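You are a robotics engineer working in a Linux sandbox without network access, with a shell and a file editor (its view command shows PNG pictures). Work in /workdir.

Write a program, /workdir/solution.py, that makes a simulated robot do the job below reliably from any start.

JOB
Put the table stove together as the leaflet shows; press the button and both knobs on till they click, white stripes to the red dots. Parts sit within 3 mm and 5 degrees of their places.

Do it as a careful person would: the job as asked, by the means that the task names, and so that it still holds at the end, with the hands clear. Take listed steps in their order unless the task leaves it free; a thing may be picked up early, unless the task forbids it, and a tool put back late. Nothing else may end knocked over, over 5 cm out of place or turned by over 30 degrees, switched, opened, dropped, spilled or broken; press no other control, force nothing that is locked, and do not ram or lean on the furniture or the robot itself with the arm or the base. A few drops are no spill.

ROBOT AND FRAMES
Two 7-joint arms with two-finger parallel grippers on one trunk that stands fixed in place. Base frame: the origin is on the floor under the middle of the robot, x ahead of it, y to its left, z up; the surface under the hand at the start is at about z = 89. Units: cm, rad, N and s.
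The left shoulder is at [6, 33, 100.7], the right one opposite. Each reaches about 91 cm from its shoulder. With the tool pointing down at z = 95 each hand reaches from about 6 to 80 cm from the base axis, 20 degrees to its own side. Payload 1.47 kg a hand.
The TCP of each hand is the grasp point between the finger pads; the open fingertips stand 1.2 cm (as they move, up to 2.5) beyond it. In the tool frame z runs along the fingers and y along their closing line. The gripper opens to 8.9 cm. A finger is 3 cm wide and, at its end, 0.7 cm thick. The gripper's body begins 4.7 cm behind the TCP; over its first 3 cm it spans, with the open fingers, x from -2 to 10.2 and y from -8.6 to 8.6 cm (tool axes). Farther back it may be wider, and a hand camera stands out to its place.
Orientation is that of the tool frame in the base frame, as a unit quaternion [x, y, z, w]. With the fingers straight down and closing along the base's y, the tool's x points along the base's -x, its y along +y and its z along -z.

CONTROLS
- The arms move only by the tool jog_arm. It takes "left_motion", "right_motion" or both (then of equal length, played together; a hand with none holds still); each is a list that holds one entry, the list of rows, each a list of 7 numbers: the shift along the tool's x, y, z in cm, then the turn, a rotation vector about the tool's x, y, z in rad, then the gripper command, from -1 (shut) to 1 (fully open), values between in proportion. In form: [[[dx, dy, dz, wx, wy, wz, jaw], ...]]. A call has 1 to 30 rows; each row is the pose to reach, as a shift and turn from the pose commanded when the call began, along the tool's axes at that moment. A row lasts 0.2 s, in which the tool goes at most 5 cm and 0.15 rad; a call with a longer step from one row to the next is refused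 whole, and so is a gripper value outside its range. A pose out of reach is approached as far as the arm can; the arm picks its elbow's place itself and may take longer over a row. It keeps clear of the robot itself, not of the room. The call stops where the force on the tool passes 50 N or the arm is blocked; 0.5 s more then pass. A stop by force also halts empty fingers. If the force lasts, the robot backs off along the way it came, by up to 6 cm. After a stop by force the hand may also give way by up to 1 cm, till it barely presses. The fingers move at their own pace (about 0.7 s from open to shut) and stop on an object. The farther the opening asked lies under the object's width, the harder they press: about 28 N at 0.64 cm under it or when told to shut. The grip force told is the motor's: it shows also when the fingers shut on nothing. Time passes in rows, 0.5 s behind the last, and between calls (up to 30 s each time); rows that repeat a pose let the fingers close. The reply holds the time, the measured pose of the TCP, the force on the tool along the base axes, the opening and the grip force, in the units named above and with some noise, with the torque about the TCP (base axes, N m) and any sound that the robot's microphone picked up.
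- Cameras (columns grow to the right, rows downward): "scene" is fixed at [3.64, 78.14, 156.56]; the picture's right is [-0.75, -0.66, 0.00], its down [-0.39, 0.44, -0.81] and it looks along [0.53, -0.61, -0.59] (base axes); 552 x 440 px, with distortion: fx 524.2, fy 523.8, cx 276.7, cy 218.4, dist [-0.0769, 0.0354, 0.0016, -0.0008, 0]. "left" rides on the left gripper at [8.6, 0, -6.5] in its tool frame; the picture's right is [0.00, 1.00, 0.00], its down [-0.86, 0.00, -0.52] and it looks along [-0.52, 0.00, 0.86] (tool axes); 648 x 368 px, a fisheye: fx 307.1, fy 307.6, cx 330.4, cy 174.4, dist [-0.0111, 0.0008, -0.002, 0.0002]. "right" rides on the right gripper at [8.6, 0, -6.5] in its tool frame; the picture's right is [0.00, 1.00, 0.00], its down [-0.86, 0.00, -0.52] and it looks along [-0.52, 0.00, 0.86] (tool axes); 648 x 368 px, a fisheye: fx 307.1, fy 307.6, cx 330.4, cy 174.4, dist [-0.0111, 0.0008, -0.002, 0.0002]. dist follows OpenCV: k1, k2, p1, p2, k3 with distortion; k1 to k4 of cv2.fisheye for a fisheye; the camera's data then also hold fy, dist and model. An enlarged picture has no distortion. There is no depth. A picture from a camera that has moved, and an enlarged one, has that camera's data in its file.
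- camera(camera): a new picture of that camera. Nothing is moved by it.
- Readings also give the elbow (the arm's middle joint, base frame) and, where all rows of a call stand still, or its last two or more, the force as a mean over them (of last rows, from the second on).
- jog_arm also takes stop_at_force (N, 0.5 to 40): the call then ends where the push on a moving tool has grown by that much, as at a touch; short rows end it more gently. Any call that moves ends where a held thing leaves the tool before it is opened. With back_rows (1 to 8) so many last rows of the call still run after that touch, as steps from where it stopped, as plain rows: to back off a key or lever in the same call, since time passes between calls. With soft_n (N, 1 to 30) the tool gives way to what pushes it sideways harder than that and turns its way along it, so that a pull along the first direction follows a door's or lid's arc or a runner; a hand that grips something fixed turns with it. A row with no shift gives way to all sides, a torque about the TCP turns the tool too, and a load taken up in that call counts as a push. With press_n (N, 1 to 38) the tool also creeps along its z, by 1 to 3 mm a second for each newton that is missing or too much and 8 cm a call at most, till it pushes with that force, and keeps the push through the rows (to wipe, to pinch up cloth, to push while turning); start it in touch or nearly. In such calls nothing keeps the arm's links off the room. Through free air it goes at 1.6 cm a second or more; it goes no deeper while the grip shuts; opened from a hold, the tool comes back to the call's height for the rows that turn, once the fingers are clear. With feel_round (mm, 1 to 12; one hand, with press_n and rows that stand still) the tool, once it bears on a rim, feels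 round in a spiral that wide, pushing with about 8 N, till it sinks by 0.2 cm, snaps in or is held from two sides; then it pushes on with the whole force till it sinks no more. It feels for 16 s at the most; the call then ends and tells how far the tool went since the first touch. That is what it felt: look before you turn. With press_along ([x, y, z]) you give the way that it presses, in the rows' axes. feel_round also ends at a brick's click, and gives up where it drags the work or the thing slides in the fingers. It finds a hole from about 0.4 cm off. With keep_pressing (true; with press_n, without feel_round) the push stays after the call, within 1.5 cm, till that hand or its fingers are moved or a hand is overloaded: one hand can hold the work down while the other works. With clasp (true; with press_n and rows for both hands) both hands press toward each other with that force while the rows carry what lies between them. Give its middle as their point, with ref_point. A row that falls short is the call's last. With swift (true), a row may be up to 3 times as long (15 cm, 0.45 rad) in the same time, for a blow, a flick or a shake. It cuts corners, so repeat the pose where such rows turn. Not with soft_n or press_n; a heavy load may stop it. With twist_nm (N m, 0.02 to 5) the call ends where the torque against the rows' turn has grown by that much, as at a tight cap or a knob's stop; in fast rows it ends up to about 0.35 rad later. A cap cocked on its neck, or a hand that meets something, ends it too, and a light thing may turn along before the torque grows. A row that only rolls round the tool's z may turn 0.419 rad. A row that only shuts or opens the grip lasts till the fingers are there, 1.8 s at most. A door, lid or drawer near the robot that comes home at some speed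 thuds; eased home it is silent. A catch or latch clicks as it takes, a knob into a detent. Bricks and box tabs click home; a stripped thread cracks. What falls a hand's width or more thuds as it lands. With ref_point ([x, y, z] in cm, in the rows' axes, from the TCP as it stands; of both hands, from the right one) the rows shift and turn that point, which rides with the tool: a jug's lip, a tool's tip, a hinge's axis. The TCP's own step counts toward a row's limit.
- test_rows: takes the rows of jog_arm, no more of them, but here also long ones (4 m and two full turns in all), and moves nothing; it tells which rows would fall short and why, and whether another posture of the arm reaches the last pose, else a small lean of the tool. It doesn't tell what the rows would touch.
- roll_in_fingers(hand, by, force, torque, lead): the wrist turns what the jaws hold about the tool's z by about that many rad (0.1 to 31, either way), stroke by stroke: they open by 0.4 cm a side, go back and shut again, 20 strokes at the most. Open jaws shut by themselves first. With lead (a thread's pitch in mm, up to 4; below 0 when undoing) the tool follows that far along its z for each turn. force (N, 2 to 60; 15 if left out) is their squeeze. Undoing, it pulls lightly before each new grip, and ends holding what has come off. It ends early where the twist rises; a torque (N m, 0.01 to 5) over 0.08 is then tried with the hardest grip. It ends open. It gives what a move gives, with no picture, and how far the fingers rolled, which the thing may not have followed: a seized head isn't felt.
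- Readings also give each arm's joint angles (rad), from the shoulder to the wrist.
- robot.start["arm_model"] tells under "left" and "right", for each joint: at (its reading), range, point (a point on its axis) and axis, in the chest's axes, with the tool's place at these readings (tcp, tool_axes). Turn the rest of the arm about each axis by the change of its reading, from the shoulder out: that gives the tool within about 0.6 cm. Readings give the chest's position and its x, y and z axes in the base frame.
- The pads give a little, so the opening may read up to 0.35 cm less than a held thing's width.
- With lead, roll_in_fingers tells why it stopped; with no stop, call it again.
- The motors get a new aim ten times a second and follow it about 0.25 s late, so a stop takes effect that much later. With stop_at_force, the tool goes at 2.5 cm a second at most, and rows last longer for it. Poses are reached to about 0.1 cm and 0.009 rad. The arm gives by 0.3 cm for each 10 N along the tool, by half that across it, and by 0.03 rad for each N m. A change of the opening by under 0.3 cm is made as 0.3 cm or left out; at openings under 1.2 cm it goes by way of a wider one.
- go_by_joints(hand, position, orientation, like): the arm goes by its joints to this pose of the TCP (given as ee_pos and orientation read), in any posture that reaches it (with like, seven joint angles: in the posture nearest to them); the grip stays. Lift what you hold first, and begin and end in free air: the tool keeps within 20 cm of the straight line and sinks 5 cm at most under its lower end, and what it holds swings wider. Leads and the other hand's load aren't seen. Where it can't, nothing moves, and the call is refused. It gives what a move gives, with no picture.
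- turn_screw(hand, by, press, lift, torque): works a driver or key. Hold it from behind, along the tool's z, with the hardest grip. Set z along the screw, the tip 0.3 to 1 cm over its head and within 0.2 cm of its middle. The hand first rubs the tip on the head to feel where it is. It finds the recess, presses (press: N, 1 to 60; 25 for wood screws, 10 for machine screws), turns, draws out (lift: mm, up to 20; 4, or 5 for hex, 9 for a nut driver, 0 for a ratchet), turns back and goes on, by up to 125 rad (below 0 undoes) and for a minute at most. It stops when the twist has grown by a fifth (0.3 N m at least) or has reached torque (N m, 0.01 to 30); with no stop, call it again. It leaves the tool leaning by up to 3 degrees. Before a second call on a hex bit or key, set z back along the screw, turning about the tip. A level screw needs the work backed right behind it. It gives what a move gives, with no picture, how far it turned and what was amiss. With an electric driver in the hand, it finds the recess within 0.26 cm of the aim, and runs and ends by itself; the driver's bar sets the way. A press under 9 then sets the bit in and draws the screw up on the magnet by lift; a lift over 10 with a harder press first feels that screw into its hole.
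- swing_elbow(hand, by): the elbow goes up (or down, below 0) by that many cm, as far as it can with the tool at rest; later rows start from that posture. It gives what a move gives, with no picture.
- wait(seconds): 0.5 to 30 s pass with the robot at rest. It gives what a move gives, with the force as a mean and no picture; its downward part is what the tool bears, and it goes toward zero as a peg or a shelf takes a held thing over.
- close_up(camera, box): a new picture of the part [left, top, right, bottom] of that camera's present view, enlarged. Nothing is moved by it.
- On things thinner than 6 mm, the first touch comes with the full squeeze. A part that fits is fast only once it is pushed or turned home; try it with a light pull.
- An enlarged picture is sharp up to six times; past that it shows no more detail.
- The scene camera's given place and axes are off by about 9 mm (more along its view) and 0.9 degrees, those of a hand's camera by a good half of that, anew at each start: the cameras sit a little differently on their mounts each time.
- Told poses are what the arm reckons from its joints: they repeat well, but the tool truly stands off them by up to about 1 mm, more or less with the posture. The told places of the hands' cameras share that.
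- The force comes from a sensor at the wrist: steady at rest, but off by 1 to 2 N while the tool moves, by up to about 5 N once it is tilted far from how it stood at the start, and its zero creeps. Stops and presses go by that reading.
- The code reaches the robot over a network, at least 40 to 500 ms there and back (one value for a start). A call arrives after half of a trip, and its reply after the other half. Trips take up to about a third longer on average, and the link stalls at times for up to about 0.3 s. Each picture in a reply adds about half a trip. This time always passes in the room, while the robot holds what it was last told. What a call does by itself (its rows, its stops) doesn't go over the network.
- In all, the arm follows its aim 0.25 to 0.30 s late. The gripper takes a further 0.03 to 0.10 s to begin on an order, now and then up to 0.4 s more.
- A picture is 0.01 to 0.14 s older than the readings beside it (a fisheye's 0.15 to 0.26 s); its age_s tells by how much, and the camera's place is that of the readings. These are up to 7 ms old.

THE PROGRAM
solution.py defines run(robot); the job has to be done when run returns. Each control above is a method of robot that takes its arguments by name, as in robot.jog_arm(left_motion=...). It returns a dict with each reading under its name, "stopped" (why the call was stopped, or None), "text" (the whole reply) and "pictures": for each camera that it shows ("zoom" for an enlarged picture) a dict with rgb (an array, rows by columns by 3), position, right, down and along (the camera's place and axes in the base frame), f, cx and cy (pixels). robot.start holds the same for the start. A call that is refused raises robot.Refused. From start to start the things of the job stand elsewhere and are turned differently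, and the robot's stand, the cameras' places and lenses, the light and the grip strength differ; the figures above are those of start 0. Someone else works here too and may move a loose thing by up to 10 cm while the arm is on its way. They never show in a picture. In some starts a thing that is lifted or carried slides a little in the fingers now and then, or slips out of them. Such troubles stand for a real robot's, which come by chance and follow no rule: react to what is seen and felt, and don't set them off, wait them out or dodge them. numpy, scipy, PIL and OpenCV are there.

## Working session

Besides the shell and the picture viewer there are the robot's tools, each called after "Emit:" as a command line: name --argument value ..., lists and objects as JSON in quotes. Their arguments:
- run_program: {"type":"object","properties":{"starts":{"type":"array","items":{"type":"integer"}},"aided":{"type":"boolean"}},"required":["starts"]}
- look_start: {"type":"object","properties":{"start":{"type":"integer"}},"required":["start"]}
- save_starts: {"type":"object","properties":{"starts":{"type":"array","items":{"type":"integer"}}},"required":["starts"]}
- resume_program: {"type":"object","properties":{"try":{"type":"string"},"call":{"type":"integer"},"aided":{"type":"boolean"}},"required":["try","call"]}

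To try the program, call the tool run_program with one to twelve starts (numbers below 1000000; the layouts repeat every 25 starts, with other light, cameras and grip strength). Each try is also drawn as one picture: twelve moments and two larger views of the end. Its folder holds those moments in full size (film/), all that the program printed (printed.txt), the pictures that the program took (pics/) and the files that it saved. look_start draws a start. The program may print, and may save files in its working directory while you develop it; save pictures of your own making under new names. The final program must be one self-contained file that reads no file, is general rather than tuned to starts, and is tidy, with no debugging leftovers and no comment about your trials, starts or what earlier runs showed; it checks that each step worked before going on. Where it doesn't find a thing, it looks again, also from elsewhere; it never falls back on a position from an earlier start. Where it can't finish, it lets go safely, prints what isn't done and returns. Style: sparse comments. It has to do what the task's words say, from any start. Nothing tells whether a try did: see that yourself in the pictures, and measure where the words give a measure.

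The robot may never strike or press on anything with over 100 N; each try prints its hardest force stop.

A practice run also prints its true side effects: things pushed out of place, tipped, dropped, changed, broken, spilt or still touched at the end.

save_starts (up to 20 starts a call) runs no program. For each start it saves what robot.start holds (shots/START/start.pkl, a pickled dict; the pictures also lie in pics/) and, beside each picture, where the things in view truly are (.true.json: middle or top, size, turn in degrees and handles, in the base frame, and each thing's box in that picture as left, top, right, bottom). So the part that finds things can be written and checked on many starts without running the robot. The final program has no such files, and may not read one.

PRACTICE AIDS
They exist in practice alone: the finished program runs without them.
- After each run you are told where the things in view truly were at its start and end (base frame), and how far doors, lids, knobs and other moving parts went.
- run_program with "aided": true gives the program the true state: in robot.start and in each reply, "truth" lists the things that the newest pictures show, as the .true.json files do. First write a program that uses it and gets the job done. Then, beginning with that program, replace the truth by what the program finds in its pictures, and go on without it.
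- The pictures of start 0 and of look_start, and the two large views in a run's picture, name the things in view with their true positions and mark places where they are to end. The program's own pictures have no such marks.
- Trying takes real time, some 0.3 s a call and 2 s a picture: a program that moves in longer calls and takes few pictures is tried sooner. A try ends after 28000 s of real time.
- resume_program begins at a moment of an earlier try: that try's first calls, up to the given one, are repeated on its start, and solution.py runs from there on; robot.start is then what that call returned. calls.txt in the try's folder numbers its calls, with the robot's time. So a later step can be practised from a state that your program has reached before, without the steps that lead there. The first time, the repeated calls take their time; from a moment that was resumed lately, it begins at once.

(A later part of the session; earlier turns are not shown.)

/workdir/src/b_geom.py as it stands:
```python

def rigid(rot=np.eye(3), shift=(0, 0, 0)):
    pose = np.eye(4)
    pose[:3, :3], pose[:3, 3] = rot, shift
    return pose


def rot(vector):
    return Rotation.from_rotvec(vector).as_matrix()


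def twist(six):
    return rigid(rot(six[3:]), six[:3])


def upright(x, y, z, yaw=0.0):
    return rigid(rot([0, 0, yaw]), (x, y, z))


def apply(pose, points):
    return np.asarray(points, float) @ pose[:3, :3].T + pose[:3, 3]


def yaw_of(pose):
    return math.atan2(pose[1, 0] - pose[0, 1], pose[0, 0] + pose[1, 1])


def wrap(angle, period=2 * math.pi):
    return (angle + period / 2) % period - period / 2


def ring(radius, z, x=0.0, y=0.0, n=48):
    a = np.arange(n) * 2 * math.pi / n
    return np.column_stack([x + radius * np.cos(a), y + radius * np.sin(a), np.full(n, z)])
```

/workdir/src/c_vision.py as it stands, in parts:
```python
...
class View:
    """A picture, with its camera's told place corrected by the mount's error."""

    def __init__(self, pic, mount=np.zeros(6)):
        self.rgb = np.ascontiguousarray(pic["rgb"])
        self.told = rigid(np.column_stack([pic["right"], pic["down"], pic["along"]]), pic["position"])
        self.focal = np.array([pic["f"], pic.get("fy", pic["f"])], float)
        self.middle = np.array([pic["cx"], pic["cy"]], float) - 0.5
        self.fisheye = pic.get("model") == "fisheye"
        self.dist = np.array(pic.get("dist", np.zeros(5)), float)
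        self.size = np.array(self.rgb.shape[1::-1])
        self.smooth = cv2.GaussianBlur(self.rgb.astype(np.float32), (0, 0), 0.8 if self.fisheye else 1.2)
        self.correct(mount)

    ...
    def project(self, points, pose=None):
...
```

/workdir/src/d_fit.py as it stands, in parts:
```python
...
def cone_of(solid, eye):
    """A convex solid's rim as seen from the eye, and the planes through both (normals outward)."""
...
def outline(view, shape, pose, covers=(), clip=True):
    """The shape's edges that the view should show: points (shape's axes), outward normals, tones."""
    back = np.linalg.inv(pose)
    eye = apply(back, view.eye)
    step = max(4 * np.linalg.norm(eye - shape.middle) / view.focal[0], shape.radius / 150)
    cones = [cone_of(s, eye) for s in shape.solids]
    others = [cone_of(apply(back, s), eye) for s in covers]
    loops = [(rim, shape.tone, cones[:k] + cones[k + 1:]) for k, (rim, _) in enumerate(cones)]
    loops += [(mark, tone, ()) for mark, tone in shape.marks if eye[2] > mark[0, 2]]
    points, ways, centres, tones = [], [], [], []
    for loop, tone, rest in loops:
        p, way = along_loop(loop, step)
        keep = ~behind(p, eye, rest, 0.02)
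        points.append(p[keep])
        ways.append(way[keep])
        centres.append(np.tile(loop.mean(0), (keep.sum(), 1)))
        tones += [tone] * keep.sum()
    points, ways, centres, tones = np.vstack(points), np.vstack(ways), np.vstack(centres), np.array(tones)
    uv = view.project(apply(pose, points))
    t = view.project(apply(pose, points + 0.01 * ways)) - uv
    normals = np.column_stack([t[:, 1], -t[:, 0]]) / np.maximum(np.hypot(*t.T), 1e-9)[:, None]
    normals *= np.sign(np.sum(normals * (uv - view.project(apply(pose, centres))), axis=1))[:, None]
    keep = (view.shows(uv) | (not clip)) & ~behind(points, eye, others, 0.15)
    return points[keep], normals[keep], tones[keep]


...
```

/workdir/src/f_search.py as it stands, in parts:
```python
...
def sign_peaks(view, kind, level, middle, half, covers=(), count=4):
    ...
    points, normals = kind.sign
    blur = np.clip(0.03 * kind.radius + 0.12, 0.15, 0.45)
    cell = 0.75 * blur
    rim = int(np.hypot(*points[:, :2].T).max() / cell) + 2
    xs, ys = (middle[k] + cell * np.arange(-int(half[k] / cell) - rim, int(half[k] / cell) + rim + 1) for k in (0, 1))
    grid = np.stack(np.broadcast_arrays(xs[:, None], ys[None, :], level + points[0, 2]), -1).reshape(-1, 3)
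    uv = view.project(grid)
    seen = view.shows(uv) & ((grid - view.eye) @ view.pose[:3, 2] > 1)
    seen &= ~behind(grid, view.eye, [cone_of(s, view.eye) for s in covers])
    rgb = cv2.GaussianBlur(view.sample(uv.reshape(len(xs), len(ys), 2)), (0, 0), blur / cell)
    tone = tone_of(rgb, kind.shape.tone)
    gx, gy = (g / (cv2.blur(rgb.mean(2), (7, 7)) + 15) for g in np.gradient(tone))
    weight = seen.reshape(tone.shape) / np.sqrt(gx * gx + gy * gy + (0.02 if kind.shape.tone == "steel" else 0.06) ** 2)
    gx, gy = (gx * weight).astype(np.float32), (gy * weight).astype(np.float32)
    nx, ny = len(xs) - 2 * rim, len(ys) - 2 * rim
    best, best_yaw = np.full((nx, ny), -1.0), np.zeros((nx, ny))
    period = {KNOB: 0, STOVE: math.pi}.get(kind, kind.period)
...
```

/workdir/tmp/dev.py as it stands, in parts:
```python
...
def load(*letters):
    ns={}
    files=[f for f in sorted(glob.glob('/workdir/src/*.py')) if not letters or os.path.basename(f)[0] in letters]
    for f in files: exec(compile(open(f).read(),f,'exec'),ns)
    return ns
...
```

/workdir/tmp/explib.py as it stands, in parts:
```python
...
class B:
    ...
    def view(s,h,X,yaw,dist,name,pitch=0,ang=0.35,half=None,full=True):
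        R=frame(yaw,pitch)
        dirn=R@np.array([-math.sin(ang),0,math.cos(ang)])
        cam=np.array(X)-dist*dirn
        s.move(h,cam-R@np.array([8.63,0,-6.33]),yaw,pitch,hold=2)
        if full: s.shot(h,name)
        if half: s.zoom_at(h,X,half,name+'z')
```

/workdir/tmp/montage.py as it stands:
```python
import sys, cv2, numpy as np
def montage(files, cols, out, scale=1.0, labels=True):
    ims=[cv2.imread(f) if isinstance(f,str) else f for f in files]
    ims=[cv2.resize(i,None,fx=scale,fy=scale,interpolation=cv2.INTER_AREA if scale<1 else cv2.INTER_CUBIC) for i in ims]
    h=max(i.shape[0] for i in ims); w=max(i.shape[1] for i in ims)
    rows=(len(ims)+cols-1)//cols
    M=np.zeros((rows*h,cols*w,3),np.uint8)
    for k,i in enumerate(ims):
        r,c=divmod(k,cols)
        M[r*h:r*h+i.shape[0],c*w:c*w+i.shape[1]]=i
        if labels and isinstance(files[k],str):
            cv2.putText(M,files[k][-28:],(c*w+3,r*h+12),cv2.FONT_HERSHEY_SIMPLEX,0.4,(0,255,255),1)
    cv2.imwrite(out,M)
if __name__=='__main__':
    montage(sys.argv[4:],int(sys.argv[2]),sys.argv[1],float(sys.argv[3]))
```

```bash
cd /workdir; cat > src/g_hand.py <<'E'


# ---------------------------------------------------------------- the hands

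DOWN = np.diag([-1.0, 1.0, -1.0])
FULL_OPENING, REACH, WRIST_RANGE = 8.88, 63.3, 2.2


def tool_pose(position, yaw, pitch=0.0):
    """Fingers down; at yaw 0 the camera is on the robot's side, and pitch raises it."""
    return rigid(rot([0, 0, yaw]) @ DOWN @ rot([0, pitch, 0]), position)


def lean_of(up):
    """The level rotation vector that tips the vertical into that direction."""
    axis = np.cross([0, 0, 1.0], up)
    return axis * math.atan2(np.linalg.norm(axis), up[2]) / max(np.linalg.norm(axis), 1e-9)


def shifted(pose, x=0.0, y=0.0, z=0.0):
    return rigid(shift=(x, y, z)) @ pose


def raised_to(pose, z):
    return shifted(pose, z=max(0.0, z - pose[2, 3]))


def fingertip(opening):
    return float(np.interp(opening, [0, 1.8, 3.1, 4.5, 5.3, 6.7, 8.9], [2.44, 2.5, 2.5, 2.37, 2.23, 1.96, 1.23]))


def gripper_gap(pose, opening, points):
    """The least distance from the points to the gripper."""
    x, y, z = apply(np.linalg.inv(pose), points).T
    tip, half, p = fingertip(opening), opening / 2, np.column_stack([x, np.abs(y), z])
    boxes = [((-1.5, half, -9), (1.5, half + 1.0, tip)), ((-1.6, half, -9), (1.6, half + 1.8, tip - 1.5)),
             ((-1.8, half, -9), (1.8, half + 2.8, tip - 3.2)), ((-2.2, 0, -30), (2.2, half + 4.4, tip - 5.3)),
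             ((0, 0, -30), (10.3, 2.2, -4.6)), ((-9, 0, -30), (9, 5, -7.5))]
    return min(np.linalg.norm(p - np.clip(p, low, high), axis=1).min() for low, high in boxes)


class Hand:
    def __init__(self, robot, name):
        self.robot, self.name, self.side = robot, name, 1 if name == "left" else -1
        self.state, self.jaw, self.mount = robot.start, 1.0, np.zeros(6)
        self.shoulder = np.add(self.state["chest position"], self.state["arm_model"][name]["point"][0])
        self.lens = View(self.state["pictures"][name])
        self.camera = np.linalg.inv(self.pose) @ self.lens.told

    def reading(self, key):
        return np.array(self.state[f"{self.name}_{key}"], float)

    @property
    def pose(self):
        return rigid(Rotation.from_quat(self.reading("orientation")).as_matrix(), self.reading("ee_pos"))

    @property
    def opening(self):
        return float(self.reading("gripper_width"))

    def bearing(self, position):
        return math.atan2(position[1] - self.shoulder[1], position[0] - self.shoulder[0])

    def angles(self, pose, near=0.0):
        """The wrist's turn (0 with the camera away from the shoulder) and the tool's lean."""
        lean = lean_of(-pose[:3, 2])
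        yaw = yaw_of(rot(-lean) @ pose[:3, :3] @ DOWN)
        return near + wrap(yaw - self.bearing(pose[:3, 3]) - math.pi - near), lean

    def stretch(self, pose):
        z = pose[:3, 2]
        away = pose[:3, 3] - self.shoulder
        across = away - z * (away @ z)
        return np.linalg.norm(away - 24.68 * z - 7.63 * across / np.linalg.norm(across))

    def reaches(self, pose):
        return 28 < self.stretch(pose) < REACH and abs(self.angles(pose)[0]) < WRIST_RANGE

    def within_reach(self, pose):
        while self.stretch(pose) > REACH and np.hypot(*(pose[:2, 3] - self.shoulder[:2])) > 30:
            a = self.bearing(pose[:3, 3])
            pose = shifted(pose, -0.5 * math.cos(a), -0.5 * math.sin(a))
        return pose

    def above(self, spot, height, turn=0.0, pitch=0.0):
        """A pose from which the camera sees the spot well."""
        pose = tool_pose(spot, self.bearing(spot) + math.pi + turn, pitch)
        return self.within_reach(pose @ rigid(shift=(0, 0, -height)))

    def jog(self, rows, **options):
        rows = [[float(v) for v in row] + [self.jaw] for row in rows]
        self.state = self.robot.jog_arm(**{f"{self.name}_motion": [rows]}, **options)

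    def go(self, goal, step=4.0, **options):
        """Moves in a straight line; tells whether it got there."""
        start = self.pose
        turn, lean = self.angles(start, self.side * self.reading("joint angles")[6])
        turn_to, lean_to = self.angles(goal)
        yaw, yaw_to = turn + self.bearing(start[:3, 3]) + math.pi, turn_to + self.bearing(goal[:3, 3]) + math.pi
        way = goal[:3, 3] - start[:3, 3]
        swing = math.hypot(yaw_to - yaw, np.linalg.norm(lean_to - lean))
        n = int(max(np.linalg.norm(way) / step, swing / 0.125)) + 1
        shares = np.arange(1, n + 1) / n
        if n > 2:
            shares = np.concatenate([[0.35 / n], shares[:-1], [1 - 0.35 / n, 1.0]])
        poses = [rigid(rot(lean + s * (lean_to - lean)) @ rot([0, 0, yaw + s * (yaw_to - yaw)]) @ DOWN,
                       start[:3, 3] + s * way) for s in shares] + [goal]
        for first in range(0, len(poses), 30):
            self.jog([six_of(np.linalg.inv(start) @ p) for p in poses[first:first + 30]], **options)
            start = poses[first:first + 30][-1]
            if self.state["stopped"] or np.linalg.norm(self.pose[:3, 3] - start[:3, 3]) > 0.8:
                return False
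        return True

    def settle(self, goal):
        for _ in range(3):
            off = six_of(np.linalg.inv(self.pose) @ goal)
            if np.linalg.norm(off[:3]) < 0.035 and np.linalg.norm(off[3:]) < 0.006:
                break
            self.go(goal)

    def travel(self, goal, height, step=4.0):
        """Goes to the goal, crossing at that height or more."""
        here = self.pose
        legs = [self.within_reach(raised_to(here, height)), self.within_reach(raised_to(goal, height)), goal]
        for leg in legs:
            if np.abs(leg - here).max() > 0.02 and not self.go(leg, step):
                return False
            here = leg
        return True

    def set_opening(self, opening):
        self.jaw = float(np.clip(2 * opening / FULL_OPENING - 1, -1, 1))
        self.jog([np.zeros(6)] * 2)

    def fingers(self):
        """The fingers, as solids that hide what lies behind them."""
        tip, half = fingertip(self.opening) + 0.15, self.opening / 2
        section = (half - 0.1, tip), (half + 1.2, tip), (half - 0.1, -4.0), (half + 3.4, -4.0)
        return [apply(self.pose, [(x, s * y, z) for x in (-1.7, 1.7) for y, z in section]) for s in (1, -1)]

    def look(self):
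        return View(self.robot.camera(camera=self.name)["pictures"][self.name], self.mount, self.fingers())

    def zoom(self, spot, radius):
        eye = self.pose @ self.camera @ twist(self.mount)
        half = self.lens.focal[0] * math.atan2(radius, np.linalg.norm(spot - eye[:3, 3]))
        half = int(np.clip(half, 54, self.lens.size[1] / 2))
        u, v = np.clip(self.lens.project(spot, eye)[0], half, self.lens.size - half).astype(int).tolist()
        reply = self.robot.close_up(camera=self.name, box=[u - half, v - half, u + half, v + half])
        return View(reply["pictures"]["zoom"], self.mount, self.fingers())
E
python3 - <<'E'
import re
p='/workdir/src/b_geom.py'; s=open(p).read()
s=s.replace('''def upright(''','''def six_of(pose):
    return np.concatenate([pose[:3, 3], Rotation.from_matrix(pose[:3, :3]).as_rotvec()])


def upright(''',1); open(p,'w').write(s)
p='/workdir/src/c_vision.py'; s=open(p).read()
s=s.replace('''def __init__(self, pic, mount=np.zeros(6)):
        self.rgb = np.ascontiguousarray(pic["rgb"])''','''def __init__(self, pic, mount=np.zeros(6), covers=()):
        self.rgb, self.covers = np.ascontiguousarray(pic["rgb"]), list(covers)''')
open(p,'w').write(s)
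p='/workdir/src/d_fit.py'; s=open(p).read()
s=s.replace('''    others = [cone_of(apply(back, s), eye) for s in covers]''','''    others = [cone_of(apply(back, s), eye) for s in view.covers + list(covers)] if clip else []''')
open(p,'w').write(s)
p='/workdir/src/f_search.py'; s=open(p).read()
s=s.replace('''[cone_of(s, view.eye) for s in covers])''','''[cone_of(s, view.eye) for s in view.covers + list(covers)])''')
open(p,'w').write(s)
E
python3 - <<'E'
import pickle,cv2,numpy as np,sys
sys.path.insert(0,'/workdir/tmp')
from montage import montage
L=pickle.load(open('/workdir/runs/005_start0/log.pkl','rb'))
print([(p['name'],p['rgb'].shape[:2],round(p['f'])) for p in L])
L3=pickle.load(open('/workdir/runs/003_start0/log.pkl','rb'))
print([(p['name'],p['rgb'].shape[:2],round(p['f'])) for p in L3])
E
```

```text
[('lst0', (368, 648), 307), ('lst1', (368, 648), 307), ('lst2', (368, 648), 307), ('lst3', (368, 648), 307), ('lboss', (368, 648), 307), ('lbossz', (648, 648), 626), ('lpeg', (368, 648), 307), ('lpegz', (648, 648), 1520), ('lshaft', (368, 648), 307), ('lshaftz', (648, 648), 1520), ('grip0', (443, 552), 1204), ('grip1', (443, 552), 1204), ('grip2', (443, 552), 1204), ('Lb0z', (648, 648), 1612), ('La0z', (648, 648), 1731), ('Lc0z', (648, 648), 1679), ('Lb1z', (648, 648), 1613), ('La1z', (648, 648), 1731), ('Lc1z', (648, 648), 1681), ('Lb2z', (648, 648), 1292), ('La2z', (648, 648), 1372), ('Lc2z', (648, 648), 1679), ('Lb3z', (648, 648), 1290), ('La3z', (648, 648), 1383), ('Lc3z', (648, 648), 1677), ('Lg0', (368, 648), 307), ('Lg0z', (648, 648), 551), ('Lg1', (368, 648), 307), ('Lg1z', (648, 648), 586), ('Lg2', (368, 648), 307), ('Lg2z', (648, 648), 662), ('Ra0z', (648, 648), 1725), ('Rc0z', (648, 648), 1679), ('Ra1z', (648, 648), 1727), ('Rc1z', (648, 648), 1679), ('Ra2z',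 (648, 648), 1455), ('Rc2z', (648, 648), 1684), ('Ra3z', (648, 648), 1466), ('Rc3z', (648, 648), 1679), ('rst0', (368, 648), 307), ('rst1', (368, 648), 307), ('rst2', (368, 648), 307), ('rst3', (368, 648), 307), ('rboss', (368, 648), 307), ('rbossz', (648, 648), 625)]
[('st0', (368, 648), 307), ('st1', (368, 648), 307), ('st2', (368, 648), 307), ('st3', (368, 648), 307), ('near0', (368, 648), 307), ('nearz0', (648, 648), 604), ('near1', (368, 648), 307), ('nearz1', (648, 648), 606), ('near2', (368, 648), 307), ('nearz2', (648, 648), 674), ('near3', (368, 648), 307), ('nearz3', (648, 648), 674), ('near4', (368, 648), 307), ('nearz4', (648, 648), 1174), ('near5', (368, 648), 307), ('nearz5', (648, 648), 1174), ('near6', (368, 648), 307), ('nearz6', (648, 648), 1180), ('near7', (368, 648), 307), ('nearz7', (648, 648), 1172), ('near8', (368, 648), 307), ('nearz8', (648, 648), 1350), ('tube', (368, 648), 307), ('tubez', (648, 648), 1561), ('button', (368, 648), 307), ('buttonz', (648, 648), 1498), ('knob', (368, 648), 307), ('knobz', (648, 648), 1252), ('crown', (368, 648), 307), ('crownz', (648, 648), 1767), ('lid', (368, 648), 307), ('lidz', (648, 648), 1453), ('grate', (368, 648), 307), ('gratez', (648, 648), 634), ('lst0', (368, 648), 307), ('lst1', (368, 648), 307), ('lst2', (368, 648), 307), ('lst3', (368, 648), 307)]
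```

```bash
cd /workdir; python3 - <<'E'
import pickle,cv2,numpy as np,sys
sys.path.insert(0,'/workdir/tmp')
from montage import montage
L={p['name']:p for p in pickle.load(open('/workdir/runs/005_start0/log.pkl','rb'))}
L3={p['name']:p for p in pickle.load(open('/workdir/runs/003_start0/log.pkl','rb'))}
montage([np.ascontiguousarray(p['rgb'][:,:,::-1]) for p in [L['lbossz'],L['lshaftz'],L['grip1'],L3['crownz'],L['Lg1z'],L3['nearz4']]],3,'tmp/m.png',0.8)
E
```

```text
(no output)
```

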